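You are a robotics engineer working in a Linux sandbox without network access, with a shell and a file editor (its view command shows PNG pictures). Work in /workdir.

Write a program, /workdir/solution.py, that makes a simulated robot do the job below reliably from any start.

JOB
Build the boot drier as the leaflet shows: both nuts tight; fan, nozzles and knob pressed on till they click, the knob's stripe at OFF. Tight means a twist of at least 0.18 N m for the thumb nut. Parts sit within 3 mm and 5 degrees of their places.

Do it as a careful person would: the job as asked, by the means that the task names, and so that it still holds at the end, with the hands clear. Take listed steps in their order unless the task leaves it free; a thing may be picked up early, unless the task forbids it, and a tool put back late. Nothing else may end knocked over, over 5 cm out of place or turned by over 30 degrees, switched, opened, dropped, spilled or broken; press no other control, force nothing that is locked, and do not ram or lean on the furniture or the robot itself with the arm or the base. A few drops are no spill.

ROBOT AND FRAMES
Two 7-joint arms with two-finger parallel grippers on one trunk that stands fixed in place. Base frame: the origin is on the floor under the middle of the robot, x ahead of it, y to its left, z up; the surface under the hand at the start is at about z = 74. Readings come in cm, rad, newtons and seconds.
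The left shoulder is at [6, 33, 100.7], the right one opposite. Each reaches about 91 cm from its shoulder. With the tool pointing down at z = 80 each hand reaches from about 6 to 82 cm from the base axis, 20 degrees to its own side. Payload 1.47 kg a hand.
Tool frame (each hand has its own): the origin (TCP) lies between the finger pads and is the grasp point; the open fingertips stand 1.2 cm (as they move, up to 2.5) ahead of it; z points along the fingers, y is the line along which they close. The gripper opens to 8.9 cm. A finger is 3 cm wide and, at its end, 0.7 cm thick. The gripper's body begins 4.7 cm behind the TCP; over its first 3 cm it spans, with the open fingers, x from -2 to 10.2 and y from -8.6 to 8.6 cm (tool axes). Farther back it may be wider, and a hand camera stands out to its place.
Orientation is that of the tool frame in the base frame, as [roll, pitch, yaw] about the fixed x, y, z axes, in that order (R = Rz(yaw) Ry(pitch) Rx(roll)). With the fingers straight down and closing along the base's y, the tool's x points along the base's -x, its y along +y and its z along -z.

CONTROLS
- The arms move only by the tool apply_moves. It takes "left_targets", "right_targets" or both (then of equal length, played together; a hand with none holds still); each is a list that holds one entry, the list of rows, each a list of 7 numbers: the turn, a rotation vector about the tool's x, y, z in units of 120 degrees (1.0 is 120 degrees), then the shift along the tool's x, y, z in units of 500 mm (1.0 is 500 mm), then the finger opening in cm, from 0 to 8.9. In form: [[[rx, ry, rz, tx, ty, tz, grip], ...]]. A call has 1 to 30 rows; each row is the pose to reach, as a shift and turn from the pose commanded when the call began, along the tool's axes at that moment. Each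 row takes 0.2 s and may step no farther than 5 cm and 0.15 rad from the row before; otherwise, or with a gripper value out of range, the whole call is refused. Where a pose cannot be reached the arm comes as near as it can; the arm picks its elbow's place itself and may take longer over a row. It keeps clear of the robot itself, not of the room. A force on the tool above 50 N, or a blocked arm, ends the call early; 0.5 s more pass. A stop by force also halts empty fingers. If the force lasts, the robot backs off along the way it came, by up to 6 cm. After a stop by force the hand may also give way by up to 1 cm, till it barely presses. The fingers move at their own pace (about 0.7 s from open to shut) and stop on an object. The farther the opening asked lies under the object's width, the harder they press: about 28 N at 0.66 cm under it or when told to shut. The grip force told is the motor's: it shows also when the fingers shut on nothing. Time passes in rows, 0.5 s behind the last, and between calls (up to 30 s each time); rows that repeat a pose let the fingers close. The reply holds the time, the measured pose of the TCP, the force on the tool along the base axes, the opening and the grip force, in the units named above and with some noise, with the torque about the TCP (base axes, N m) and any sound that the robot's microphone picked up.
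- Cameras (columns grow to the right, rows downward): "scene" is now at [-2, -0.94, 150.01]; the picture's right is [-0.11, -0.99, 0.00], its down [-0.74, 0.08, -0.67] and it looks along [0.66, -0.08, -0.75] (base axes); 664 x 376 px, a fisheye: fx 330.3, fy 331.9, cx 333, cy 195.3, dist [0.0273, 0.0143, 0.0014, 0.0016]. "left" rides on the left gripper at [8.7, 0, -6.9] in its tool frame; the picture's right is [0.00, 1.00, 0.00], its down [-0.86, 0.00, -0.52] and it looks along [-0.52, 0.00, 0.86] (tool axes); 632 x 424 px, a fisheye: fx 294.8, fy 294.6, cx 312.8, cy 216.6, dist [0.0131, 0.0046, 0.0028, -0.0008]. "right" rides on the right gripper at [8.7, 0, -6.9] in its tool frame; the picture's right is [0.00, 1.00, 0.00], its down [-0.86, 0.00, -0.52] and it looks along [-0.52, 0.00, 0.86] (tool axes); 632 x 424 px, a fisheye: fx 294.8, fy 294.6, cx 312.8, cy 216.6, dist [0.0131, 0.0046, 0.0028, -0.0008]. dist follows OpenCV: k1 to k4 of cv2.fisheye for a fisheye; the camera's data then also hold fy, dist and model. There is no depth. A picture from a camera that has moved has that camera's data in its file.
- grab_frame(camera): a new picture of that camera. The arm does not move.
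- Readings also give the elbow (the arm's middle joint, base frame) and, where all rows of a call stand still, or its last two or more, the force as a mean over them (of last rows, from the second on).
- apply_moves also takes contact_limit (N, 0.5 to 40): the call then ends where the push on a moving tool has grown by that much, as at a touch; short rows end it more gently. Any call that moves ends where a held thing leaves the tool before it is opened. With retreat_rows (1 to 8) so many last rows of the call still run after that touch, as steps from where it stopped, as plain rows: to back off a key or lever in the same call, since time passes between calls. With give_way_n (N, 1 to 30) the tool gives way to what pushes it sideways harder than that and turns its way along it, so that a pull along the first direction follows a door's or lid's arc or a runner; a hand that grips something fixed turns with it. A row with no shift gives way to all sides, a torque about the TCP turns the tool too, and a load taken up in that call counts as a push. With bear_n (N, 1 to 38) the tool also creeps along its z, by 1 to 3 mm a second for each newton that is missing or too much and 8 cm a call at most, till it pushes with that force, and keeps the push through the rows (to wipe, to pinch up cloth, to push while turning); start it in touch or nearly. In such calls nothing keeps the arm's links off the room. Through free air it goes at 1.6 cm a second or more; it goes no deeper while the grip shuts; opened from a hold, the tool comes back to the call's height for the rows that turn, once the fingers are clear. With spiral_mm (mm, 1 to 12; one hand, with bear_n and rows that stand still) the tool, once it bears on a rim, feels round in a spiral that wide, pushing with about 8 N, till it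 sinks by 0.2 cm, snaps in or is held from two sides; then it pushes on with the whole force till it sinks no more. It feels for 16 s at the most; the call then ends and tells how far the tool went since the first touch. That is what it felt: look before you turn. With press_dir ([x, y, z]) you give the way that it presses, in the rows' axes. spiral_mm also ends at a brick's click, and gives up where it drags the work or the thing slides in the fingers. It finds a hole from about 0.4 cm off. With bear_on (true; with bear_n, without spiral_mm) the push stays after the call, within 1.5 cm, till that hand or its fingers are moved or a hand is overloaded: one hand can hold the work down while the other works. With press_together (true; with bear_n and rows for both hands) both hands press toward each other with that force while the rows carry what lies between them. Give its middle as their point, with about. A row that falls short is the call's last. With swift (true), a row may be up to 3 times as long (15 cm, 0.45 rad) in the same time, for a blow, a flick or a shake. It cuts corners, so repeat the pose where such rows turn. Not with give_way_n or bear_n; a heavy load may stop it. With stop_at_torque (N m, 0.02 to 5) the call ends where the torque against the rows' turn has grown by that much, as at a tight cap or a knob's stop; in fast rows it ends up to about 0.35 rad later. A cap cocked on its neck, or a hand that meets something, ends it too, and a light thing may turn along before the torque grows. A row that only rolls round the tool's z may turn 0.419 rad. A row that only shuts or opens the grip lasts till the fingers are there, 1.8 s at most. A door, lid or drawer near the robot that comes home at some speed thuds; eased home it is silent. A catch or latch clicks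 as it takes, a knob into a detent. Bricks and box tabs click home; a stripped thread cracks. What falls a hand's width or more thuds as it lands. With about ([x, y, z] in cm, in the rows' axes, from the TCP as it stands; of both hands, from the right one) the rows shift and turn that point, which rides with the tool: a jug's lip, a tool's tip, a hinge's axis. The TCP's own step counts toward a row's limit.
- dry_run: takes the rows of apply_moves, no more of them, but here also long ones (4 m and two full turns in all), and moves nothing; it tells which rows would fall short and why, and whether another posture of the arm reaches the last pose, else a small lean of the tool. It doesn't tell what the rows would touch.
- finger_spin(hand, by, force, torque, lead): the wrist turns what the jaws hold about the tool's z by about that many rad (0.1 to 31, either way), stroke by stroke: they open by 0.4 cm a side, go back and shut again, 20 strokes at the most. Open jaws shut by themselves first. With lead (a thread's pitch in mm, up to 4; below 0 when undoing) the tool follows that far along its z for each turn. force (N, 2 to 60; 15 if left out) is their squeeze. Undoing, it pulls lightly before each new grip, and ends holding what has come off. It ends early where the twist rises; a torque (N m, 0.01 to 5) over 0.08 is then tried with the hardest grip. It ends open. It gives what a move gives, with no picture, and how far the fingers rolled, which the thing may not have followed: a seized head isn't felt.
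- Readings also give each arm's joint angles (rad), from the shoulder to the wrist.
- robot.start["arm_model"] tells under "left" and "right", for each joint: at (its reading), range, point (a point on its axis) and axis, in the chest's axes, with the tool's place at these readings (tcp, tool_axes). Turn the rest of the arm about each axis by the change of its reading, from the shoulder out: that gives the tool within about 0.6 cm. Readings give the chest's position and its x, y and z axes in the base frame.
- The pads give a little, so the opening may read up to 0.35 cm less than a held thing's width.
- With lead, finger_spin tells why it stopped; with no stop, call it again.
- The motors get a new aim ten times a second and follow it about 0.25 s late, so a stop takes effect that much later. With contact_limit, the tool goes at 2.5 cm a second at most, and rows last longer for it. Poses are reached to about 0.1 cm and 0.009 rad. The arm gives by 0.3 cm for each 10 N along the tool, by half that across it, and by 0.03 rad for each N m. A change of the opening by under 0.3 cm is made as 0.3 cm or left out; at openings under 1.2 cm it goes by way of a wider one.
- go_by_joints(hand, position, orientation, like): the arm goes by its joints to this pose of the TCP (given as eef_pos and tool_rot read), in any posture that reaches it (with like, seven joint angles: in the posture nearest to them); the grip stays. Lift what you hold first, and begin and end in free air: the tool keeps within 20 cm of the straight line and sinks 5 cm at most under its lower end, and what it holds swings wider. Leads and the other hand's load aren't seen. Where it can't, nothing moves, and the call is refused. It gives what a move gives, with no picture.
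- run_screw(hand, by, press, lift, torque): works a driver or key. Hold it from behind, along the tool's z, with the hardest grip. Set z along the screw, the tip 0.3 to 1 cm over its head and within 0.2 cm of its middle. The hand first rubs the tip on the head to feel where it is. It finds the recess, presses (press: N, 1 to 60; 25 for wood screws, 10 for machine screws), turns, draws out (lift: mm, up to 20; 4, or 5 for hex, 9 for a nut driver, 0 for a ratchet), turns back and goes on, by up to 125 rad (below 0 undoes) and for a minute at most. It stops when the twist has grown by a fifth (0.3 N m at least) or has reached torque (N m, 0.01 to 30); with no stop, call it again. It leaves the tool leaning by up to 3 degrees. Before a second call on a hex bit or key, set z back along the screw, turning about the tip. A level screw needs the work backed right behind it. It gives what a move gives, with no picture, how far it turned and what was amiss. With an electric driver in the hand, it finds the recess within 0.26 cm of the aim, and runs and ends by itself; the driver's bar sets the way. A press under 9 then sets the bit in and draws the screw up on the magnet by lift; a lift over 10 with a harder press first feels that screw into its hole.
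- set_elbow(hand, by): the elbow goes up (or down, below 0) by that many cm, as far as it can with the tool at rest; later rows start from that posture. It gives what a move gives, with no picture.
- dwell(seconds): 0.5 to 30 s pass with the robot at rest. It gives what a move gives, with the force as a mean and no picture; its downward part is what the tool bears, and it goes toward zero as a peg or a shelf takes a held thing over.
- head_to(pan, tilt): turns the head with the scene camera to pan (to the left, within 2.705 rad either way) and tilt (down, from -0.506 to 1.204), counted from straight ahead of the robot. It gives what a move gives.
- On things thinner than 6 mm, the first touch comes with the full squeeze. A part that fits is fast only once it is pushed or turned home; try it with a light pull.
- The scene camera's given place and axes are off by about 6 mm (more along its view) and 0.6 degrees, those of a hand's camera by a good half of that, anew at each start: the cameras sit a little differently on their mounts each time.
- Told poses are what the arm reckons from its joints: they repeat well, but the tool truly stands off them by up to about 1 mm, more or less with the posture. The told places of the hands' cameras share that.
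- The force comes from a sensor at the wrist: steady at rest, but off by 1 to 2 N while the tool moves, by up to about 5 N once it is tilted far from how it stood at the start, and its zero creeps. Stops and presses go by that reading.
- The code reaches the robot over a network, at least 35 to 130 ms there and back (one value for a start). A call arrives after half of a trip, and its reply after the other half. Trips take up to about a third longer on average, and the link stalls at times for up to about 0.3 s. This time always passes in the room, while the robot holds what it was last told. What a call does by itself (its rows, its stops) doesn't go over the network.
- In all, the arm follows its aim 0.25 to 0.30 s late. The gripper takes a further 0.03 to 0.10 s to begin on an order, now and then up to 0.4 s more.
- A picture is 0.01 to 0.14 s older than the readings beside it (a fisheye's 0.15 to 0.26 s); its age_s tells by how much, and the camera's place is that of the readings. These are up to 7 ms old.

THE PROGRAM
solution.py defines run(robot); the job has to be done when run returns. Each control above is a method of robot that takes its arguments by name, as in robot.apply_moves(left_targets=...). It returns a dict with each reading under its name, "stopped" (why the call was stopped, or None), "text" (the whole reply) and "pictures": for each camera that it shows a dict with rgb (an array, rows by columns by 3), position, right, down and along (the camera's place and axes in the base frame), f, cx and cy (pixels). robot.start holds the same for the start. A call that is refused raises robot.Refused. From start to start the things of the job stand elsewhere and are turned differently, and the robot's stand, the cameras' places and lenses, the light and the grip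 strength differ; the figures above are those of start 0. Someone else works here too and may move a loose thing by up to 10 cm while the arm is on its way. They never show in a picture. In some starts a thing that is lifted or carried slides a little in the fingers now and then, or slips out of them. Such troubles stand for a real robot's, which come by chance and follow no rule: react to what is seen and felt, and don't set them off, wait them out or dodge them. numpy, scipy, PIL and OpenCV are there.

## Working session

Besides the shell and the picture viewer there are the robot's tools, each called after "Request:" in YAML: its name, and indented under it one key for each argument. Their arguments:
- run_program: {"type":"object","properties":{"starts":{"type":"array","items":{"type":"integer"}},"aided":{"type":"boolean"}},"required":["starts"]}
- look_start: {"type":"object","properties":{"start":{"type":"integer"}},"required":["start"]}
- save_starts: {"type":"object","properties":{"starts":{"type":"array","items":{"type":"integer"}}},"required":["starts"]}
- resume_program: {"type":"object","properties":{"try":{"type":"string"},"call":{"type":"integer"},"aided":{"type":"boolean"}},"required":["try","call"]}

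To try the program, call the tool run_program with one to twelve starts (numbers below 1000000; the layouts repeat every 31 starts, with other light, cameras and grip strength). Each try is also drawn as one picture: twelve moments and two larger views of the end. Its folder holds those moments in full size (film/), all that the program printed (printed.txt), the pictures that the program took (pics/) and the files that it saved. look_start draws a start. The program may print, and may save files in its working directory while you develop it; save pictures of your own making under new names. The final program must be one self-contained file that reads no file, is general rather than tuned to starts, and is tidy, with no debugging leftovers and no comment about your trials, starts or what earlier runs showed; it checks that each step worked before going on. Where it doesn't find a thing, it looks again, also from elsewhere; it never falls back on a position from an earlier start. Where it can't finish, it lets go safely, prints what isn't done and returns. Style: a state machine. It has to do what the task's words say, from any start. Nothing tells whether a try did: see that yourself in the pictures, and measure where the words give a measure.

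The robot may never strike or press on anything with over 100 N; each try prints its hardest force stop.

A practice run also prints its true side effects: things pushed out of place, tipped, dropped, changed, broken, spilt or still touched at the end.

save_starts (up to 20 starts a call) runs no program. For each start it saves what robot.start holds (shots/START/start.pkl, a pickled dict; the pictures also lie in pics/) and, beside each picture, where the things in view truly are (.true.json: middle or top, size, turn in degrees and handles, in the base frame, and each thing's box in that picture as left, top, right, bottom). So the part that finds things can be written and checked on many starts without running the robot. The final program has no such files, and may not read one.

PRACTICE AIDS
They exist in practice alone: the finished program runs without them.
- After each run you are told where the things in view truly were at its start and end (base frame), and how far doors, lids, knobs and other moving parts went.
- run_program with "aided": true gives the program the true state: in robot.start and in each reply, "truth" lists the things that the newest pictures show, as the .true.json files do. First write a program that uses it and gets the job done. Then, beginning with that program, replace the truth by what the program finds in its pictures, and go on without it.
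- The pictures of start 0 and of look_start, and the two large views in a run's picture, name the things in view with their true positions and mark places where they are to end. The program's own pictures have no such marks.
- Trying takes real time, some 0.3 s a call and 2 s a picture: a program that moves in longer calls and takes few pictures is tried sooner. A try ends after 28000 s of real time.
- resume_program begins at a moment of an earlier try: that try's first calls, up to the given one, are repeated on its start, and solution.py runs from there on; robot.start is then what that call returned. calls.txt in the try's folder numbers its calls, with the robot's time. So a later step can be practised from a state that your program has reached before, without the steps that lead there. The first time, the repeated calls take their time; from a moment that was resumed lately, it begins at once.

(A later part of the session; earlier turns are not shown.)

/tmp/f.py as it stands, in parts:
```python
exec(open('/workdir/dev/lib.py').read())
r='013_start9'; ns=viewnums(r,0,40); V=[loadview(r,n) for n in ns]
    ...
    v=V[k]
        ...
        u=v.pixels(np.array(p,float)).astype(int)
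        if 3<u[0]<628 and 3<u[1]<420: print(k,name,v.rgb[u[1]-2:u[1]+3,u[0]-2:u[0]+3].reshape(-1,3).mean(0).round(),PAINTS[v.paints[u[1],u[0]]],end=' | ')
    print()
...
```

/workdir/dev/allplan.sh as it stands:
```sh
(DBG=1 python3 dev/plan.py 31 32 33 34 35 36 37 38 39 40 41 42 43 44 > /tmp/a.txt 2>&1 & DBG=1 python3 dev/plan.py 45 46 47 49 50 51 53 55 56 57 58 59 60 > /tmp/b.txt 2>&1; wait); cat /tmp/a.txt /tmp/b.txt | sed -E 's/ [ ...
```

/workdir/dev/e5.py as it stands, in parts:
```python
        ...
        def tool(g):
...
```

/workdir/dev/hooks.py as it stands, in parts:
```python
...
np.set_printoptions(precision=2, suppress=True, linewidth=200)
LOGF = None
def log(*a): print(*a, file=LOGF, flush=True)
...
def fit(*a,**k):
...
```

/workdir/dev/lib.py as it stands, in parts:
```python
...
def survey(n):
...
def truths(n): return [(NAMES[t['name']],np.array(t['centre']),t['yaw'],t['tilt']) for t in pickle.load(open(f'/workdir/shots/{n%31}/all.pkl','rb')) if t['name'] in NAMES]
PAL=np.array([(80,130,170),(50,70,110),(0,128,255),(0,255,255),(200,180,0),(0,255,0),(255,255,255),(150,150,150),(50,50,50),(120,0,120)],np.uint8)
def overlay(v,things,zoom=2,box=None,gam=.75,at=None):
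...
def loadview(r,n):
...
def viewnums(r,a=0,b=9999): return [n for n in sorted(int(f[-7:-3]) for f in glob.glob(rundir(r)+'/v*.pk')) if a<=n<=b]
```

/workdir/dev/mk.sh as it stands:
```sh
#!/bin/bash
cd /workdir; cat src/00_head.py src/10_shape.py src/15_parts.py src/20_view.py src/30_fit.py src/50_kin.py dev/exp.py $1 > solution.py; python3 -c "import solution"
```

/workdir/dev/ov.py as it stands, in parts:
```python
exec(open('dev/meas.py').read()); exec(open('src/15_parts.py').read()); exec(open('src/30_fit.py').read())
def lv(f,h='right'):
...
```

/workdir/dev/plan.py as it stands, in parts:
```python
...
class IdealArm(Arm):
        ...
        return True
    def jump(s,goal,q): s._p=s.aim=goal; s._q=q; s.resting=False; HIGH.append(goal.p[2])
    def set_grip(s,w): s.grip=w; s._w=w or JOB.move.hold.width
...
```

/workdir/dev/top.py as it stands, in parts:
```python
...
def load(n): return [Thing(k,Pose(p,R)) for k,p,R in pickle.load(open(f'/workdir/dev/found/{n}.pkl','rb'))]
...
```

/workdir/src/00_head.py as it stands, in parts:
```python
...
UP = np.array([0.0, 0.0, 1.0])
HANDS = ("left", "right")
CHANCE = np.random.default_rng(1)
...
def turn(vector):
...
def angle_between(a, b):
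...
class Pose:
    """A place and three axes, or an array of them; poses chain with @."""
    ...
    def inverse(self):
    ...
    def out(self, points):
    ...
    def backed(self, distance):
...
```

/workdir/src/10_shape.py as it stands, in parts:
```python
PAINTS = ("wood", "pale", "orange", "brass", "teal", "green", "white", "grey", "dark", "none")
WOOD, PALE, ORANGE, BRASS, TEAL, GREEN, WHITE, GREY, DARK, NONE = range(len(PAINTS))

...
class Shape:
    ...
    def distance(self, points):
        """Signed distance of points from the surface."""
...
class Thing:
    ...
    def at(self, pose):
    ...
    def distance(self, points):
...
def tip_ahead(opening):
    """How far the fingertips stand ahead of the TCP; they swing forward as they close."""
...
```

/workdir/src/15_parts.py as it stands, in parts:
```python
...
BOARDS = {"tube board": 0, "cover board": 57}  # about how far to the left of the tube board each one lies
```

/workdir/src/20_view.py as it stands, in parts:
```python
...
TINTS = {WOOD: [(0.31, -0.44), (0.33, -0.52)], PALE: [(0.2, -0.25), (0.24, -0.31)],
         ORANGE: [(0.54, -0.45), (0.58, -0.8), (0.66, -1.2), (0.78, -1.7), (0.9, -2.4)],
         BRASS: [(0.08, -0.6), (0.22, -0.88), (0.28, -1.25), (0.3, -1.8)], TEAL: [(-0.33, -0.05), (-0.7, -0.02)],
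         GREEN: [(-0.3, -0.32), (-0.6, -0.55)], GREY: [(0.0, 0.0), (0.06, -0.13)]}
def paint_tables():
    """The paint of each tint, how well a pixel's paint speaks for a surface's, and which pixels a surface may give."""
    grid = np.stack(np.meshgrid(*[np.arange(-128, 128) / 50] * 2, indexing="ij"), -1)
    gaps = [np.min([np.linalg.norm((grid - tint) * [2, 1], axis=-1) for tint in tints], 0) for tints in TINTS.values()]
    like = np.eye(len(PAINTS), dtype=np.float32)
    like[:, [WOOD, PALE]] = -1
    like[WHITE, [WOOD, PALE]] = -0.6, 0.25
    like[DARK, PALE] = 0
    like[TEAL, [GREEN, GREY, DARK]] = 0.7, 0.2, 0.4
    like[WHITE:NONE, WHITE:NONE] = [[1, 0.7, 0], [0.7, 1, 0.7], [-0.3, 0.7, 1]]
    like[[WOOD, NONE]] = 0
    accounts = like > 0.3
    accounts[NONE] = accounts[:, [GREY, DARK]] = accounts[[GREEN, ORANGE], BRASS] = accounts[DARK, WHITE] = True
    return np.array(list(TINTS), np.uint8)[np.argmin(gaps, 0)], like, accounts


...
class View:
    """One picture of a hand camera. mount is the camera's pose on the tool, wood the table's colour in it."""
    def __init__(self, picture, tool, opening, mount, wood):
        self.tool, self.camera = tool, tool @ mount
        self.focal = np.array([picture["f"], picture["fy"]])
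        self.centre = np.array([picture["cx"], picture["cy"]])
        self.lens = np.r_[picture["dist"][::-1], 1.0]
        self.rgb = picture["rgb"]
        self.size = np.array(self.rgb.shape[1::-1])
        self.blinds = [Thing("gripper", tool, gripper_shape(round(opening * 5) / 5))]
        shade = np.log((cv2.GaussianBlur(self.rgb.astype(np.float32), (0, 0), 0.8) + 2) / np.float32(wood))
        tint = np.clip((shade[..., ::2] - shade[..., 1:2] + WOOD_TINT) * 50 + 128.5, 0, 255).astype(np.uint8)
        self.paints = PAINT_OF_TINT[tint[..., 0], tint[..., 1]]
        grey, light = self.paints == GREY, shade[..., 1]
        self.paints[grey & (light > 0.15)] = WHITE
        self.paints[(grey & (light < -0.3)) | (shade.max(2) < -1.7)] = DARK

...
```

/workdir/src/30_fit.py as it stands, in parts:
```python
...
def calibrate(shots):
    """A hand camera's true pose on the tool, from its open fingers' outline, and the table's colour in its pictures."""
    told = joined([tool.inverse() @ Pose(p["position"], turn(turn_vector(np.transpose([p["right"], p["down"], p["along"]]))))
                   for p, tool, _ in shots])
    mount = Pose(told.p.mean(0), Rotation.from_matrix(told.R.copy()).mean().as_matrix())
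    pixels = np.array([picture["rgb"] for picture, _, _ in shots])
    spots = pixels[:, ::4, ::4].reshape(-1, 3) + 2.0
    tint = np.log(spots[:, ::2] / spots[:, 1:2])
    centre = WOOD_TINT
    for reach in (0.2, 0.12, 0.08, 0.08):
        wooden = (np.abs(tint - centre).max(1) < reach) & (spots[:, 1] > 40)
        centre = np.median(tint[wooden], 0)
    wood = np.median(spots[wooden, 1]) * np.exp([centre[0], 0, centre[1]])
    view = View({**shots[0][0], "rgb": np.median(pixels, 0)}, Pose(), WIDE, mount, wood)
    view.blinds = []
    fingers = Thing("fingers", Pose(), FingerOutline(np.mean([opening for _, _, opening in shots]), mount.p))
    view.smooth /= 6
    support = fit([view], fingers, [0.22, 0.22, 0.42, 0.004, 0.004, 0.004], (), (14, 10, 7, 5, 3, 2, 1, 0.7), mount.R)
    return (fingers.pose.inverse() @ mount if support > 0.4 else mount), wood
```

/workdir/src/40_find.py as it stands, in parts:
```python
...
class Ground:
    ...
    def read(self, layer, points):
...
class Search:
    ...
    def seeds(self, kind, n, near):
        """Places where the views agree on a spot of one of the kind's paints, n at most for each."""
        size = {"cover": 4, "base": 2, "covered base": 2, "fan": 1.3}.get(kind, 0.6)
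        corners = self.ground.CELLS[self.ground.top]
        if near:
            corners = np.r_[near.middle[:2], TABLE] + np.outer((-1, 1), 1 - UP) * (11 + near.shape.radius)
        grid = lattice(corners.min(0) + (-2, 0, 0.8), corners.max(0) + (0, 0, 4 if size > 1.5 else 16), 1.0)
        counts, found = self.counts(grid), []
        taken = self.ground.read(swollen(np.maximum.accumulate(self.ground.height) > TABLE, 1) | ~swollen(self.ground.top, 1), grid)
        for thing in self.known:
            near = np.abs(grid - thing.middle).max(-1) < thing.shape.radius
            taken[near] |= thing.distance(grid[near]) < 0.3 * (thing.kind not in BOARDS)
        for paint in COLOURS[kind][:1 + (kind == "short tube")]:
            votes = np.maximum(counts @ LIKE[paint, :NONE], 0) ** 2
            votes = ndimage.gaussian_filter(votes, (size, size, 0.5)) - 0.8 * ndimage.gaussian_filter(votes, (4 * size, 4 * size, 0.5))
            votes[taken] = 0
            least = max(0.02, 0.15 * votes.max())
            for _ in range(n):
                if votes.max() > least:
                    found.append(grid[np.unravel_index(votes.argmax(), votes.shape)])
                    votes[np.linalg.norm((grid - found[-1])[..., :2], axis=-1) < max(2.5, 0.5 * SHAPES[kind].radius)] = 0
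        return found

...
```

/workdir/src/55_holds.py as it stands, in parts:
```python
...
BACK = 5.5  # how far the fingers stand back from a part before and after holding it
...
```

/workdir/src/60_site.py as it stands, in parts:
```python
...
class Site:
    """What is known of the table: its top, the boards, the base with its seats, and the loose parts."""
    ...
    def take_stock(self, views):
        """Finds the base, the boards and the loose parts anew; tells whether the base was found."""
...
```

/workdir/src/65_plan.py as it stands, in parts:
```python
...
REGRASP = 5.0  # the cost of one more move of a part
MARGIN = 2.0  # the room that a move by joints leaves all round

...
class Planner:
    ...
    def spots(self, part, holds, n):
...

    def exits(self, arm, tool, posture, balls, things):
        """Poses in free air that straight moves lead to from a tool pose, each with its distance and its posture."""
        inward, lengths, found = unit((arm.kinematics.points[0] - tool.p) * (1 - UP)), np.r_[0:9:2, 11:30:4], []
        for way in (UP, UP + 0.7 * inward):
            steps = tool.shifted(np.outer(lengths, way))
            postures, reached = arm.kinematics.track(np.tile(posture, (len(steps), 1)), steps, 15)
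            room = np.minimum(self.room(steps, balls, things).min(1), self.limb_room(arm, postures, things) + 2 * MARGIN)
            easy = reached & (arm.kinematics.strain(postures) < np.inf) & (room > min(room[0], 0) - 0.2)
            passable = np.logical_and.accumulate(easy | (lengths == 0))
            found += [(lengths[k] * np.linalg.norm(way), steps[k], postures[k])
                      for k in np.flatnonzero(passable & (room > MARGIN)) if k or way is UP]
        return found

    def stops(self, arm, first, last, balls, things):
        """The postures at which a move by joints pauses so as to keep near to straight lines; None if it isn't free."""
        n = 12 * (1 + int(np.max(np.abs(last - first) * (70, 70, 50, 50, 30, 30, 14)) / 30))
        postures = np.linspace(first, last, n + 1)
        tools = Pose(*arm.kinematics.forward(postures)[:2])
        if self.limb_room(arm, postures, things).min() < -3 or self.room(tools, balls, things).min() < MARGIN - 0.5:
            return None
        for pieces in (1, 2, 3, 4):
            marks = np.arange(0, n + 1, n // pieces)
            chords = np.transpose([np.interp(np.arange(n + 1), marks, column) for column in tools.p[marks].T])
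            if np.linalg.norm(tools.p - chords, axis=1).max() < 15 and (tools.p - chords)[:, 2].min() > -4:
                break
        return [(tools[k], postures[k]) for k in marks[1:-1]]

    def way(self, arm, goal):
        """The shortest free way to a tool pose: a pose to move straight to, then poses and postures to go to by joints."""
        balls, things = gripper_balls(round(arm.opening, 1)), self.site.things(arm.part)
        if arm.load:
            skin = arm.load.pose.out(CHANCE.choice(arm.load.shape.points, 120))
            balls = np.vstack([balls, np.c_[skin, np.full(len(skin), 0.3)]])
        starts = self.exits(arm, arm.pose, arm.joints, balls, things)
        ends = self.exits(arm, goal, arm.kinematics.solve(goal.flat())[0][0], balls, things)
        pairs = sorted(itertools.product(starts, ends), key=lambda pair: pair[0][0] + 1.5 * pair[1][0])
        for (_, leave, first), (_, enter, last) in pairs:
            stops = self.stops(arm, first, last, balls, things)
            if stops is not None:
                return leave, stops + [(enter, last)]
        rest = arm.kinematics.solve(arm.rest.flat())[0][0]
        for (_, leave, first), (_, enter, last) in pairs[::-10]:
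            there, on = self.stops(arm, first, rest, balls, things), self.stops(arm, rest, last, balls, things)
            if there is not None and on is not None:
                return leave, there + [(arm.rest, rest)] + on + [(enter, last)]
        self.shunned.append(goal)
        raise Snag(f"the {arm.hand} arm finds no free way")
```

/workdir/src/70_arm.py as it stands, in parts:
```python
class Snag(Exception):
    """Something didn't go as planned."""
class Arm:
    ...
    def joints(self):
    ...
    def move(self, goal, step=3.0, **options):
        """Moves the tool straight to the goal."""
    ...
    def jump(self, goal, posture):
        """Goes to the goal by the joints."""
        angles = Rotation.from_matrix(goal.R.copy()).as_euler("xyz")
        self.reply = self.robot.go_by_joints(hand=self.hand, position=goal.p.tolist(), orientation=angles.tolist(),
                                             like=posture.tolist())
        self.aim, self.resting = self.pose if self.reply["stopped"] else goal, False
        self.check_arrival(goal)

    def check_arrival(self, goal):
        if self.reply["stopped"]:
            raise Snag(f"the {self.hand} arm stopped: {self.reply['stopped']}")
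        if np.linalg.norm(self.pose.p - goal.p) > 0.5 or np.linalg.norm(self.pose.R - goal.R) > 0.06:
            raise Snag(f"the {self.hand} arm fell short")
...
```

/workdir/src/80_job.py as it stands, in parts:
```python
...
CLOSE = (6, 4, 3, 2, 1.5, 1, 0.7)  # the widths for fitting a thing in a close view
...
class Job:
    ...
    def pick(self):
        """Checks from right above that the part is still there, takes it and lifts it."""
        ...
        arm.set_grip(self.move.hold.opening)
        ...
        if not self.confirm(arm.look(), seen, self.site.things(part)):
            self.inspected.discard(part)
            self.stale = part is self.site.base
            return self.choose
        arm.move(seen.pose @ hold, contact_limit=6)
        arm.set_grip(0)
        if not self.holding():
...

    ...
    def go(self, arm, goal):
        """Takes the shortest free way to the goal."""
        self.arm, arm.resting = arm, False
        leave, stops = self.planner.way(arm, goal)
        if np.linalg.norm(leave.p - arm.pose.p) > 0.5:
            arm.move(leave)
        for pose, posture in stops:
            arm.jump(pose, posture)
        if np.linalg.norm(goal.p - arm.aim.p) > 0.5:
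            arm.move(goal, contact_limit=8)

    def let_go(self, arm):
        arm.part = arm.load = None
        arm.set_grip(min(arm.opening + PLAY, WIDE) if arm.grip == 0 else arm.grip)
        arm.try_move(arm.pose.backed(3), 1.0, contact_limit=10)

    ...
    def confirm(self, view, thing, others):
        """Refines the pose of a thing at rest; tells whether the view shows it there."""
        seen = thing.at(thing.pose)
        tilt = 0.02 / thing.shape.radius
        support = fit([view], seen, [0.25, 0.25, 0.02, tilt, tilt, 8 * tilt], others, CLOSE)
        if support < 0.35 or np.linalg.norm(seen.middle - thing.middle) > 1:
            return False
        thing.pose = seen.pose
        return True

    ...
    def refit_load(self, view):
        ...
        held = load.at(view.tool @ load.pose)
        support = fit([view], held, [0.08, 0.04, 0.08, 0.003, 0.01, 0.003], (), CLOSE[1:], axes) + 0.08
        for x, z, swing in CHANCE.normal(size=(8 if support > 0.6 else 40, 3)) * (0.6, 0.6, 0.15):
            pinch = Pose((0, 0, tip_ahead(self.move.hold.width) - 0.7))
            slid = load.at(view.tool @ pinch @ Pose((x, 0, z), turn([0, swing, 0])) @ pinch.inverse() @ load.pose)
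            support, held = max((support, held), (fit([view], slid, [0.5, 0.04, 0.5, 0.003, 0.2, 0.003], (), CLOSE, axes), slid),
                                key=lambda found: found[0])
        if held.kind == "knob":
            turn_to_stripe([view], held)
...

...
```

View /workdir/pics/a.png

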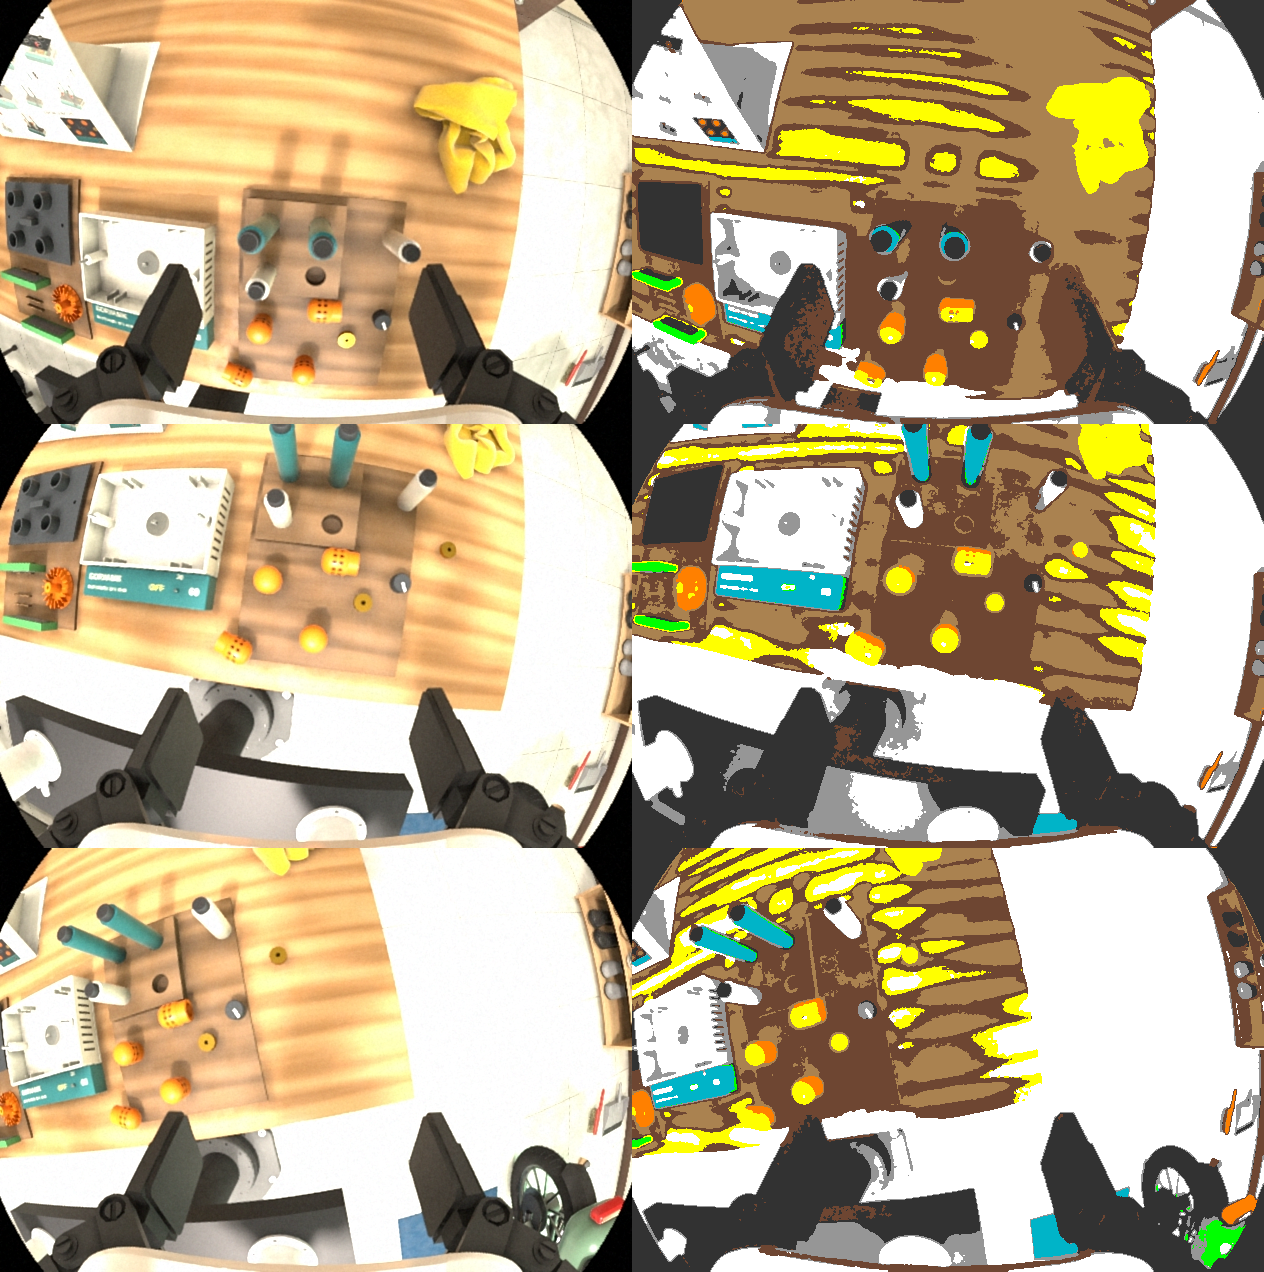

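```bash
cd /workdir && python3 - <<'E'
def sub(f,*pairs):
    s=open(f).read()
    for a,b in zip(pairs[::2],pairs[1::2]):
        assert s.count(a)==1,(f,a,s.count(a))
        s=s.replace(a,b)
    open(f,'w').write(s)
open('dev/sub.py','w').write('''def sub(f,*pairs):
    f='/workdir/'+f; s=open(f).read()
    for a,b in zip(pairs[::2],pairs[1::2]):
        assert s.count(a)==1,(f,a,s.count(a))
        s=s.replace(a,b)
    open(f,'w').write(s)
''')
sub('src/10_shape.py','''PAINTS = ("wood", "pale", "orange", "brass", "teal", "green", "white", "grey", "dark", "none")
WOOD, PALE, ORANGE, BRASS, TEAL, GREEN, WHITE, GREY, DARK, NONE = range(len(PAINTS))''',
'''# What a surface or a pixel can look like. GLOW is orange or brass so bright that they can't be told apart.
PAINTS = WOOD, PALE, ORANGE, BRASS, GLOW, TEAL, GREEN, WHITE, GREY, DARK, NONE = range(11)''')
sub('src/20_view.py','''    like[DARK, PALE] = 0
''','''    like[DARK, PALE] = 0
    like[[ORANGE, BRASS], GLOW] = 0.8
''','''accounts[[GREEN, ORANGE], BRASS] = accounts[DARK, WHITE] = True
    return np.array(list(TINTS), np.uint8)[np.argmin(gaps, 0)], like, accounts''','''accounts[[GREEN, ORANGE], BRASS] = accounts[DARK, WHITE] = True
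    return np.uint8(np.where(np.min(gaps, 0) < 1.1, np.take(list(TINTS), np.argmin(gaps, 0)), NONE)), like, accounts''',
'''        shade = np.log((cv2.GaussianBlur(self.rgb.astype(np.float32), (0, 0), 0.8) + 2) / np.float32(wood))
''','''        soft = cv2.GaussianBlur(self.rgb.astype(np.float32), (0, 0), 0.8)
        shade = np.log((soft + 2) / np.float32(wood))
''','''        grey, light = self.paints == GREY, shade[..., 1]
''','''        clipped = (soft[..., 0] > 243) & np.isin(self.paints, (WOOD, PALE, BRASS))
        self.paints[clipped] = np.where(shade[clipped, 2] - shade[clipped, 1] < -0.17, GLOW, PALE)
        grey, light = self.paints == GREY, shade[..., 1]
''','''& (spots[:, 1] > 40)''','''& (spots[:, 1] > 40) & (spots[:, 0] < 245)''')
sub('src/40_find.py','''        for thing in self.known:
            near = np.abs(grid - thing.middle).max(-1) < thing.shape.radius
            taken[near] |= thing.distance(grid[near]) < 0.3 * (thing.kind not in BOARDS)
''','''        taken |= np.hypot(grid[..., 0] - 6, np.abs(grid[..., 1]) - 33) > 86
        for thing in self.known:
            close = np.abs(grid - thing.middle).max(-1) < thing.shape.radius
            taken[close] |= thing.distance(grid[close]) < 0.3 * (thing.kind not in BOARDS)
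''')
sub('src/80_job.py','''        seen = thing.at(thing.pose)
        tilt = 0.02 / thing.shape.radius
        support = fit([view], seen, [0.25, 0.25, 0.02, tilt, tilt, 8 * tilt], others, CLOSE)
        if support < 0.35 or np.linalg.norm(seen.middle - thing.middle) > 1:
            return False
''','''        tilt, tries = 0.02 / thing.shape.radius, [thing.at(thing.pose), thing.at(thing.pose)]
        supports = [fit([view], seen, [0.25, 0.25, 0.02, tilt, tilt, 8 * tilt], others, widths)
                    for seen, widths in zip(tries, (CLOSE[2:], CLOSE))]
        seen = tries[supports[1] > supports[0] + 0.05]
        if max(supports) < 0.33 or np.linalg.norm(seen.middle - thing.middle) > 1:
            return False
''','''        support = fit([view], held, [0.08, 0.04, 0.08, 0.003, 0.01, 0.003], (), CLOSE[1:], axes) + 0.08
        for x, z, swing in CHANCE.normal(size=(8 if support > 0.6 else 40, 3)) * (0.6, 0.6, 0.15):
            pinch = Pose((0, 0, tip_ahead(self.move.hold.width) - 0.7))
            slid = load.at(view.tool @ pinch @ Pose((x, 0, z), turn([0, swing, 0])) @ pinch.inverse() @ load.pose)
            support, held = max((support, held), (fit([view], slid, [0.5, 0.04, 0.5, 0.003, 0.2, 0.003], (), CLOSE, axes), slid),
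                                key=lambda found: found[0])
''','''        best = max(0.33, fit([view], held, [0.08, 0.04, 0.08, 0.003, 0.01, 0.003], (), CLOSE[1:], axes) + 0.05)
        pinch, before = Pose((0, 0, tip_ahead(self.move.hold.width) - 0.7)), view.tool @ load.pose
        for x, z, swing in CHANCE.normal(size=(30, 3)) * (0.6, 0.6, 0.15) * (np.arange(30)[:, None] % 2 >= (0, 0, 1)):
            slid = load.at(view.tool @ pinch @ Pose((x, 0, z), turn([0, swing, 0])) @ pinch.inverse() @ load.pose)
            support = fit([view], slid, [0.5, 0.04, 0.5, 0.003, 0.2 if swing else 0.01, 0.003], (), CLOSE, axes)
            support -= 0.03 * np.linalg.norm(slid.pose.p - before.p) + 0.2 * np.linalg.norm(slid.pose.R - before.R)
            best, held = (support, slid) if support > best else (best, held)
''','''            self.inspected.discard(part)
            self.stale = part is self.site.base
            return self.choose
''','''            self.inspected.discard(part)
            self.planner.shunned.append(arm.aim.backed(-BACK))
            self.stale, self.snags = part is self.site.base, self.snags + 1
            return self.choose
''','''        self.arm, arm.resting = arm, False
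        leave, stops = self.planner.way(arm, goal)
        if np.linalg.norm(leave.p - arm.pose.p) > 0.5:
            arm.move(leave)
        for pose, posture in stops:
            arm.jump(pose, posture)
        if np.linalg.norm(goal.p - arm.aim.p) > 0.5:
            arm.move(goal, contact_limit=8)
''','''        self.arm, arm.resting = arm, False
        for margin in MARGINS:
            leave, stops = self.planner.way(arm, goal, margin)
            if np.linalg.norm(leave.p - arm.pose.p) > 0.5:
                arm.move(leave)
            if all(arm.jump(pose, posture) for pose, posture in stops):
                break
        else:
            self.planner.shunned.append(goal)
            raise Snag(f"the {arm.hand} arm is refused every way")
        if np.linalg.norm(goal.p - arm.aim.p) > 0.5:
            arm.move(goal, contact_limit=8)
''','''"""Takes the shortest free way to the goal."""''','''"""Takes the shortest free way to the goal, and one with more room if the robot refuses it."""''')
sub('src/70_arm.py','''        """Goes to the goal by the joints."""''','''        """Goes to the goal by the joints; tells whether the robot found a way."""''',
'''        self.reply = self.robot.go_by_joints(hand=self.hand, position=goal.p.tolist(), orientation=angles.tolist(),
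                                             like=posture.tolist())
        self.aim, self.resting = self.pose if self.reply["stopped"] else goal, False
        self.check_arrival(goal)
''','''        try:
            self.reply = self.robot.go_by_joints(hand=self.hand, position=goal.p.tolist(), orientation=angles.tolist(),
                                                 like=posture.tolist())
        except self.robot.Refused:
            return False
        self.aim = self.pose if self.reply["stopped"] else goal
        self.check_arrival(goal)
        return True
''')
sub('src/65_plan.py','''MARGIN = 2.0  # the room that a move by joints leaves all round''','''MARGINS = (2.0, 5.0, 9.0)  # the room that a move by joints leaves all round, at first and if it is refused''',
'def exits(self, arm, tool, posture, balls, things):','def exits(self, arm, tool, posture, balls, things, margin):',
'+ 2 * MARGIN)','+ 2 * margin)','(room > MARGIN)','(room > margin)','.min() < MARGIN - 0.5','.min() < MARGINS[0] - 0.5',
'def way(self, arm, goal):','def way(self, arm, goal, margin):','arm.joints, balls, things)','arm.joints, balls, things, margin)','[0][0], balls, things)','[0][0], balls, things, margin)')
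sub('dev/plan.py',"s.resting=False; HIGH.append(goal.p[2])","HIGH.append(goal.p[2]); return True")
sub('dev/lib.py',"(0,255,255),(200,180,0)","(0,255,255),(0,0,255),(200,180,0)")
E
sed -i 's/PAINTS\[v.paints\[u\[1\],u\[0\]\]\]/v.paints[u[1],u[0]]/; /clip share/d' /tmp/f.py
cat >> dev/lib.py <<'E'
def runsurvey(r):
    V=[];ns=viewnums(r)[:12]
    for h in HANDS:
        W=[v for v in (loadview(r,n) for n in ns) if v.d['hand']==h and v.tool.p[2]>103]; S=[(v.pic,v.tool,v.d['opening']) for v in W]; cal=calibrate(S); V+=[View(*s,*cal) for s in S]
    return V
def score(site,n):
    TR=truths(n); out=[]; worst=0
    for t in [site.base]+site.loose:
        c=t.pose.out((0,-2.5,3.8)) if t.kind=='base' else t.middle
        k,p,y,tilt=min((x for x in TR if x[0]==t.kind),key=lambda x:np.linalg.norm(x[1]-c)); e=np.linalg.norm(p-c); mine=np.degrees(angle_between(t.pose.z,UP))
        if t.kind=='filter': mine=min(mine,180-mine); tilt=min(tilt,180-tilt)
        if e>.45 or abs(mine-tilt)>8: out.append(f'{t.kind} at {c} err {e:.2f} tilt {mine:.0f} vs {tilt}')
        else: worst=max(worst,e)
    return f'n={len(site.loose)} worst {worst:.2f} '+'; '.join(out)
E
cat > dev/t2.py <<'E'
exec(open('/workdir/dev/lib.py').read())
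for a in sys.argv[1:]:
    t0=time.time(); n=int(a.split('start')[-1]); V=runsurvey(a) if 'start' in a else survey(n)[0]
    site=Site(); site.take_stock(V); print(a,f'{time.time()-t0:.0f}s',score(site,n),flush=True)
E
python3 dev/t2.py 013_start9 & python3 dev/t2.py 013_start5; wait
```

```text
013_start5 88s n=15 worst 0.24 
013_start9 98s n=15 worst 0.25 nozzle at [90.56 64.73 76.23] err 93.04 tilt 63 vs 0Traceback (most recent call last):
  File "<stdin>", line 18, in <module>
  File "<stdin>", line 4, in sub
AssertionError: ('src/20_view.py', '& (spots[:, 1] > 40)', 0)
```

```bash
cd /workdir && python3 - <<'E'
exec(open('dev/sub.py').read())
sub('src/20_view.py','''    like[DARK, PALE] = 0
''','''    like[DARK, PALE] = 0
    like[[ORANGE, BRASS], GLOW] = 0.8
''','''accounts[[GREEN, ORANGE], BRASS] = accounts[DARK, WHITE] = True
    return np.array(list(TINTS), np.uint8)[np.argmin(gaps, 0)], like, accounts''','''accounts[[GREEN, ORANGE], BRASS] = accounts[DARK, WHITE] = True
    return np.uint8(np.where(np.min(gaps, 0) < 1.1, np.take(list(TINTS), np.argmin(gaps, 0)), NONE)), like, accounts''',
'''        shade = np.log((cv2.GaussianBlur(self.rgb.astype(np.float32), (0, 0), 0.8) + 2) / np.float32(wood))
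''','''        soft = cv2.GaussianBlur(self.rgb.astype(np.float32), (0, 0), 0.8)
        shade = np.log((soft + 2) / np.float32(wood))
''','''        grey, light = self.paints == GREY, shade[..., 1]
''','''        clipped = (soft[..., 0] > 243) & np.isin(self.paints, (WOOD, PALE, BRASS))
        self.paints[clipped] = np.where(shade[clipped, 2] - shade[clipped, 1] < -0.17, GLOW, PALE)
        grey, light = self.paints == GREY, shade[..., 1]
''')
sub('src/30_fit.py','''& (spots[:, 1] > 40)''','''& (spots[:, 1] > 40) & (spots[:, 0] < 245)''')
sub('src/40_find.py','''        for thing in self.known:
            near = np.abs(grid - thing.middle).max(-1) < thing.shape.radius
            taken[near] |= thing.distance(grid[near]) < 0.3 * (thing.kind not in BOARDS)
''','''        taken |= np.hypot(grid[..., 0] - 6, np.abs(grid[..., 1]) - 33) > 86
        for thing in self.known:
            close = np.abs(grid - thing.middle).max(-1) < thing.shape.radius
            taken[close] |= thing.distance(grid[close]) < 0.3 * (thing.kind not in BOARDS)
''')
sub('src/80_job.py','''        seen = thing.at(thing.pose)
        tilt = 0.02 / thing.shape.radius
        support = fit([view], seen, [0.25, 0.25, 0.02, tilt, tilt, 8 * tilt], others, CLOSE)
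        if support < 0.35 or np.linalg.norm(seen.middle - thing.middle) > 1:
            return False
''','''        tilt, tries = 0.02 / thing.shape.radius, [thing.at(thing.pose), thing.at(thing.pose)]
        supports = [fit([view], seen, [0.25, 0.25, 0.02, tilt, tilt, 8 * tilt], others, widths)
                    for seen, widths in zip(tries, (CLOSE[2:], CLOSE))]
        seen = tries[supports[1] > supports[0] + 0.05]
        if max(supports) < 0.33 or np.linalg.norm(seen.middle - thing.middle) > 1:
            return False
''','''        support = fit([view], held, [0.08, 0.04, 0.08, 0.003, 0.01, 0.003], (), CLOSE[1:], axes) + 0.08
        for x, z, swing in CHANCE.normal(size=(8 if support > 0.6 else 40, 3)) * (0.6, 0.6, 0.15):
            pinch = Pose((0, 0, tip_ahead(self.move.hold.width) - 0.7))
            slid = load.at(view.tool @ pinch @ Pose((x, 0, z), turn([0, swing, 0])) @ pinch.inverse() @ load.pose)
            support, held = max((support, held), (fit([view], slid, [0.5, 0.04, 0.5, 0.003, 0.2, 0.003], (), CLOSE, axes), slid),
                                key=lambda found: found[0])
''','''        best = max(0.33, fit([view], held, [0.08, 0.04, 0.08, 0.003, 0.01, 0.003], (), CLOSE[1:], axes) + 0.05)
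        pinch, before = Pose((0, 0, tip_ahead(self.move.hold.width) - 0.7)), view.tool @ load.pose
        for x, z, swing in CHANCE.normal(size=(30, 3)) * (0.6, 0.6, 0.15) * (np.arange(30)[:, None] % 2 >= (0, 0, 1)):
            slid = load.at(view.tool @ pinch @ Pose((x, 0, z), turn([0, swing, 0])) @ pinch.inverse() @ load.pose)
            support = fit([view], slid, [0.5, 0.04, 0.5, 0.003, 0.2 if swing else 0.01, 0.003], (), CLOSE, axes)
            support -= 0.03 * np.linalg.norm(slid.pose.p - before.p) + 0.2 * np.linalg.norm(slid.pose.R - before.R)
            best, held = (support, slid) if support > best else (best, held)
''','''            self.inspected.discard(part)
            self.stale = part is self.site.base
            return self.choose
''','''            self.inspected.discard(part)
            self.planner.shunned.append(arm.aim.backed(-BACK))
            self.stale, self.snags = part is self.site.base, self.snags + 1
            return self.choose
''','''        self.arm, arm.resting = arm, False
        leave, stops = self.planner.way(arm, goal)
        if np.linalg.norm(leave.p - arm.pose.p) > 0.5:
            arm.move(leave)
        for pose, posture in stops:
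            arm.jump(pose, posture)
        if np.linalg.norm(goal.p - arm.aim.p) > 0.5:
            arm.move(goal, contact_limit=8)
''','''        self.arm, arm.resting = arm, False
        for margin in MARGINS:
            leave, stops = self.planner.way(arm, goal, margin)
            if np.linalg.norm(leave.p - arm.pose.p) > 0.5:
                arm.move(leave)
            if all(arm.jump(pose, posture) for pose, posture in stops):
                break
        else:
            self.planner.shunned.append(goal)
            raise Snag(f"the {arm.hand} arm is refused every way")
        if np.linalg.norm(goal.p - arm.aim.p) > 0.5:
            arm.move(goal, contact_limit=8)
''','''"""Takes the shortest free way to the goal."""''','''"""Takes the shortest free way to the goal, and one with more room if the robot refuses it."""''')
sub('src/70_arm.py','''        """Goes to the goal by the joints."""''','''        """Goes to the goal by the joints; tells whether the robot found a way."""''',
'''        self.reply = self.robot.go_by_joints(hand=self.hand, position=goal.p.tolist(), orientation=angles.tolist(),
                                             like=posture.tolist())
        self.aim, self.resting = self.pose if self.reply["stopped"] else goal, False
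        self.check_arrival(goal)
''','''        try:
            self.reply = self.robot.go_by_joints(hand=self.hand, position=goal.p.tolist(), orientation=angles.tolist(),
                                                 like=posture.tolist())
        except self.robot.Refused:
            return False
        self.aim = self.pose if self.reply["stopped"] else goal
        self.check_arrival(goal)
        return True
''')
sub('src/65_plan.py','''MARGIN = 2.0  # the room that a move by joints leaves all round''','''MARGINS = (2.0, 5.0, 9.0)  # the room that a move by joints leaves all round, at first and if it is refused''',
'def exits(self, arm, tool, posture, balls, things):','def exits(self, arm, tool, posture, balls, things, margin):',
'+ 2 * MARGIN)','+ 2 * margin)','(room > MARGIN)','(room > margin)','.min() < MARGIN - 0.5','.min() < MARGINS[0] - 0.5',
'def way(self, arm, goal):','def way(self, arm, goal, margin):','arm.joints, balls, things)','arm.joints, balls, things, margin)','[0][0], balls, things)','[0][0], balls, things, margin)')
sub('dev/plan.py',"s.resting=False; HIGH.append(goal.p[2])","HIGH.append(goal.p[2]); return True")
sub('dev/lib.py',"(0,255,255),(200,180,0)","(0,255,255),(0,0,255),(200,180,0)")
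E
python3 dev/t2.py 013_start9 & DBG=2 python3 dev/plan.py 39; wait
```

```text
   Thing [ 52.75 -12.31  76.13] [-0.63  0.76 -0.19] overhung True []
      best room -0.40 z [-0.64  0.22 -0.74] x [ 0.25 -0.85 -0.47] w 3.6 ball [ 1.5  -3.16  2.29  0.12] (2.14, 'tube board') ground 74.0
      best room -0.40 z [-0.64  0.22 -0.74] x [-0.25  0.85  0.47] w 3.6 ball [-1.5   3.16  2.29  0.12] (2.14, 'tube board') ground 74.0
      best room -0.48 z [-0.22  0.55 -0.81] x [ 0.67 -0.52 -0.54] w 3.6 ball [1.5  3.16 2.29 0.12] (-0.36, 'tube board') ground 74.0
   Seat [50.46  7.1  91.45] [ 0. -0.  1.] overhung False [('l', 12, 3.6, 15, 0.7), ('l', 11, 3.6, 0, 0.8), ('r', 11, 3.6, 0, 0.8), ('r', 12, 3.6, 15, 0.8), ('l', 35, 3.6, 0, 0.9)]
   spots [([44.0, -24.0, 77.0], 0.8), ([43.0, -21.0, 77.0], 0.9), ([48.0, -30.0, 77.0], 2.9), ([46.0, -30.0, 77.0], 2.9), ([47.0, -25.0, 77.0], 3.7), ([46.0, -29.0, 77.0], 3.8)]
39 L8 69s fanR0/0c1 filL0/0c2 filL45/45>[90 45,29]c25 filL75/15c7 covL0/0c0 nutR15/15c4 TL1.9 nutR15/15c5 TR1.9 knoR24/15c7 lonR0/0c0 lonR15/15c1 shoR0/0c1 shoR0/0c1 nozR0/0c2 nozR0/90c6 nozR15/75c9 «Snag in choose: there is no way to build in the nozzle» «Not done: 1 x nozzle»
013_start9 108s n=15 worst 0.24 
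```

```bash
cd /workdir && sed -i 's/^LOGF = None/LOGF = None; T0=time.time()/' dev/hooks.py && python3 dev/build.py dev "job.snags>3 or time.time()-T0>3000"
```

```text
1832 lines
```

Request:
run_program:
  starts: [5,9,12,17]
  aided: true

```text
start 5: the program ran to its end; ended at 623 s after 293 calls; force stops 0; side effects: airer cover is still touched; picture: runs/014_start5/film.png
truly, at the start (base frame, cm): boot drier base middle [53.9, 1.4, 77.8], turned -92.0 degrees; charcoal filter middle [52.5, 35.0, 77.1], turned 0.0 degrees; charcoal filter middle [46.0, 35.0, 77.1], turned 0.0 degrees; drier cover middle [65.0, 31.0, 77.1], turned -90.0 degrees; short air tube middle [62.0, -18.5, 80.0], turned -90.0 degrees; long air tube middle [69.0, -18.5, 82.5], turned -90.0 degrees; short air tube middle [69.2, -43.3, 79.1], turned -64.0 degrees; long air tube middle [69.0, -25.5, 82.5], turned -90.0 degrees; fan wheel middle [49.4, 20.5, 76.6], turned 133.0 degrees; thumb nut middle [59.6, -43.8, 74.7], turned 178.0 degrees; thumb nut middle [54.3, -31.1, 75.6], turned 53.0 degrees; air nozzle middle [56.5, -18.5, 76.7], turned 83.0 degrees; air nozzle middle [49.3, -17.7, 76.7], turned 25.0 degrees; air nozzle middle [53.0, -25.0, 77.3], turned -90.0 degrees; air nozzle middle [46.0, -25.0, 77.3], turned -90.0 degrees; timer knob middle [48.9, -31.4, 75.9], turned 148.0 degrees
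truly, at the end (base frame, cm): boot drier base middle [53.8, 1.4, 77.8], turned -92.0 degrees; charcoal filter middle [56.5, 7.5, 77.1], turned -91.0 degrees; charcoal filter middle [56.1, -4.9, 77.1], turned -92.0 degrees; drier cover middle [56.3, 1.5, 87.7], turned -92.0 degrees; short air tube middle [62.0, -18.5, 80.0], turned -90.0 degrees; long air tube middle [69.0, -18.5, 82.5], turned -90.0 degrees; short air tube middle [69.2, -43.3, 79.1], turned -64.0 degrees; long air tube middle [69.0, -25.5, 82.5], turned -90.0 degrees; fan wheel middle [56.2, 1.3, 77.6], turned 121.0 degrees; thumb nut middle [59.6, -43.8, 74.7], turned 178.0 degrees; thumb nut middle [54.3, -31.1, 75.6], turned 53.0 degrees; air nozzle middle [56.5, -18.5, 76.7], turned 83.0 degrees; air nozzle middle [49.3, -17.7, 76.7], turned 25.0 degrees; air nozzle middle [53.0, -25.0, 77.3], turned -90.0 degrees; air nozzle middle [46.0, -25.0, 77.3], turned -90.0 degrees; timer knob middle [48.9, -31.4, 75.9], turned 148.0 degrees
Snag in carry: the base isn't where it was
Snag in carry: the base isn't where it was
Snag in carry: the base isn't where it was
Snag in carry: the base isn't where it was
sim 623s calls 293 cpu 269 wall 1514 rss 210MB

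start 9: the program ran to its end; ended at 1248 s after 662 calls; force stops 0; side effects: airer filter0 is still touched; picture: runs/014_start9/film.png
truly, at the start (base frame, cm): boot drier base middle [53.1, 1.6, 77.8], turned -91.0 degrees; charcoal filter middle [47.5, 35.0, 77.1], turned 0.0 degrees; charcoal filter middle [37.0, 29.8, 77.1], turned 0.0 degrees; drier cover middle [60.0, 31.0, 77.1], turned -90.0 degrees; short air tube middle [57.0, -18.5, 80.0], turned -90.0 degrees; long air tube middle [64.0, -18.5, 82.5], turned -90.0 degrees; short air tube middle [63.0, -36.1, 80.0], turned -159.0 degrees; long air tube middle [64.0, -25.5, 82.5], turned -90.0 degrees; fan wheel middle [44.0, 22.7, 76.6], turned -90.0 degrees; thumb nut middle [57.0, -43.6, 74.7], turned -32.0 degrees; thumb nut middle [46.7, -31.2, 75.6], turned -15.0 degrees; air nozzle middle [48.0, -18.0, 77.3], turned -90.0 degrees; air nozzle middle [38.1, -14.2, 76.7], turned -20.0 degrees; air nozzle middle [51.8, -27.2, 76.7], turned -1.0 degrees; air nozzle middle [41.0, -25.0, 77.3], turned -90.0 degrees; timer knob middle [50.3, -36.3, 75.9], turned 24.0 degrees
truly, at the end (base frame, cm): boot drier base middle [51.5, 2.0, 77.8], turned -92.0 degrees; charcoal filter middle [54.2, 8.1, 80.2], turned -92.0 degrees; charcoal filter middle [37.0, 29.8, 77.1], turned 0.0 degrees; drier cover middle [60.0, 31.0, 77.1], turned -90.0 degrees; short air tube middle [57.0, -18.5, 80.0], turned -90.0 degrees; long air tube middle [64.0, -18.5, 82.5], turned -90.0 degrees; short air tube middle [63.0, -36.1, 80.0], turned -159.0 degrees; long air tube middle [64.0, -25.5, 82.5], turned -90.0 degrees; fan wheel middle [54.0, 1.9, 77.5], turned -153.0 degrees; thumb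 nut middle [57.0, -43.6, 74.7], turned -32.0 degrees; thumb nut middle [46.7, -31.2, 75.6], turned -15.0 degrees; air nozzle middle [48.0, -18.0, 77.3], turned -90.0 degrees; air nozzle middle [38.1, -14.2, 76.7], turned -20.0 degrees; air nozzle middle [51.8, -27.2, 76.7], turned -1.0 degrees; air nozzle middle [41.0, -25.0, 77.3], turned -90.0 degrees; timer knob middle [50.3, -36.3, 75.9], turned 24.0 degrees
Snag in release: the left arm fell short
Snag in release: the left arm fell short
Snag in release: the left arm fell short
sim 1248s calls 662 cpu 448 wall 3002 rss 210MB

start 12: the program ran to its end; ended at 536 s after 251 calls; force stops 0; side effects: airer cover is still touched; picture: runs/014_start12/film.png
truly, at the start (base frame, cm): boot drier base middle [49.3, 6.1, 77.8], turned -91.0 degrees; charcoal filter middle [31.2, 38.6, 77.1], turned -10.0 degrees; charcoal filter middle [35.3, 39.4, 77.1], turned 2.0 degrees; drier cover middle [56.7, 31.9, 77.1], turned -89.0 degrees; short air tube middle [52.0, -13.5, 80.0], turned -90.0 degrees; long air tube middle [59.0, -13.5, 82.5], turned -90.0 degrees; short air tube middle [57.3, -38.6, 79.1], turned 36.0 degrees; long air tube middle [59.0, -20.5, 82.5], turned -90.0 degrees; fan wheel middle [38.8, 27.2, 76.6], turned -88.0 degrees; thumb nut middle [35.7, -25.2, 75.6], turned 141.0 degrees; thumb nut middle [55.5, -32.1, 75.6], turned 119.0 degrees; air nozzle middle [45.9, -10.4, 76.7], turned -56.0 degrees; air nozzle middle [36.0, -9.8, 76.7], turned 106.0 degrees; air nozzle middle [45.1, -17.0, 76.7], turned 137.0 degrees; air nozzle middle [36.4, -17.0, 76.7], turned 89.0 degrees; timer knob middle [41.3, -36.2, 75.0], turned 64.0 degrees
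truly, at the end (base frame, cm): boot drier base middle [49.1, 6.2, 77.8], turned -90.0 degrees; charcoal filter middle [51.7, 12.4, 77.1], turned 90.0 degrees; charcoal filter middle [51.6, 0.0, 77.1], turned 89.0 degrees; drier cover middle [51.7, 6.3, 87.6], turned -91.0 degrees; short air tube middle [52.0, -13.5, 80.0], turned -90.0 degrees; long air tube middle [59.0, -13.5, 82.5], turned -90.0 degrees; short air tube middle [57.3, -38.6, 79.1], turned 36.0 degrees; long air tube middle [59.0, -20.5, 82.5], turned -90.0 degrees; fan wheel middle [51.6, 6.1, 77.6], turned -116.0 degrees; thumb nut middle [35.7, -25.2, 75.6], turned 141.0 degrees; thumb nut middle [55.5, -32.1, 75.6], turned 119.0 degrees; air nozzle middle [45.9, -10.4, 76.7], turned -56.0 degrees; air nozzle middle [36.0, -9.8, 76.7], turned 106.0 degrees; air nozzle middle [45.1, -17.0, 76.7], turned 137.0 degrees; air nozzle middle [36.4, -17.0, 76.7], turned 89.0 degrees; timer knob middle [41.3, -36.2, 75.0], turned 64.0 degrees
Snag in carry: the base isn't where it was
Snag in carry: the base isn't where it was
Snag in carry: the base isn't where it was
Snag in carry: the base isn't where it was
sim 536s calls 251 cpu 285 wall 1381 rss 210MB

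start 17: the program ran to its end; ended at 1053 s after 546 calls; force stops 0; side effects: none; picture: runs/014_start17/film.png
truly, at the start (base frame, cm): boot drier base middle [58.1, -7.9, 77.8], turned -84.0 degrees; charcoal filter middle [57.5, 25.0, 77.1], turned 0.0 degrees; charcoal filter middle [51.0, 25.0, 77.1], turned 0.0 degrees; drier cover middle [70.0, 21.0, 77.1], turned -90.0 degrees; short air tube middle [67.0, -28.5, 80.0], turned -90.0 degrees; long air tube middle [74.0, -28.5, 82.5], turned -90.0 degrees; short air tube middle [49.8, -52.1, 79.1], turned -80.0 degrees; long air tube middle [74.0, -35.5, 82.5], turned -90.0 degrees; fan wheel middle [54.0, 12.7, 76.6], turned -90.0 degrees; thumb nut middle [69.8, -50.1, 74.7], turned -24.0 degrees; thumb nut middle [74.7, -45.9, 75.6], turned 89.0 degrees; air nozzle middle [59.7, -28.8, 76.7], turned 108.0 degrees; air nozzle middle [53.4, -26.1, 76.7], turned 146.0 degrees; air nozzle middle [59.2, -40.4, 76.7], turned -122.0 degrees; air nozzle middle [51.0, -35.0, 77.3], turned -90.0 degrees; timer knob middle [61.2, -46.1, 75.9], turned -166.0 degrees
truly, at the end (base frame, cm): boot drier base middle [57.4, -8.6, 77.8], turned -87.0 degrees; charcoal filter middle [59.6, -2.3, 77.1], turned 93.0 degrees; charcoal filter middle [60.2, -14.6, 77.1], turned -87.0 degrees; drier cover middle [70.0, 21.0, 77.1], turned -90.0 degrees; short air tube middle [67.0, -28.5, 80.0], turned -90.0 degrees; long air tube middle [74.0, -28.5, 82.5], turned -90.0 degrees; short air tube middle [49.8, -52.1, 79.1], turned -80.0 degrees; long air tube middle [74.0, -35.5, 82.5], turned -90.0 degrees; fan wheel middle [59.9, -8.4, 77.5], turned -111.0 degrees; thumb nut middle [69.8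, -50.1, 74.7], turned -24.0 degrees; thumb nut middle [74.7, -45.9, 75.6], turned 89.0 degrees; air nozzle middle [59.7, -28.8, 76.7], turned 108.0 degrees; air nozzle middle [53.4, -26.1, 76.7], turned 146.0 degrees; air nozzle middle [59.2, -40.4, 76.7], turned -122.0 degrees; air nozzle middle [51.0, -35.0, 77.3], turned -90.0 degrees; timer knob middle [61.2, -46.1, 75.9], turned -166.0 degrees
Snag in carry: the right arm stopped: stopped (right hand): the held thing left the tool; the commanded pose is now the measured one
Snag in pick: the right arm stopped: stopped in row 4 (right hand): the held thing left the tool; the commanded pose is now the measured one
Snag in release: the right arm fell short
Snag in release: the right arm fell short
sim 1053s calls 546 cpu 348 wall 2493 rss 210MB
```

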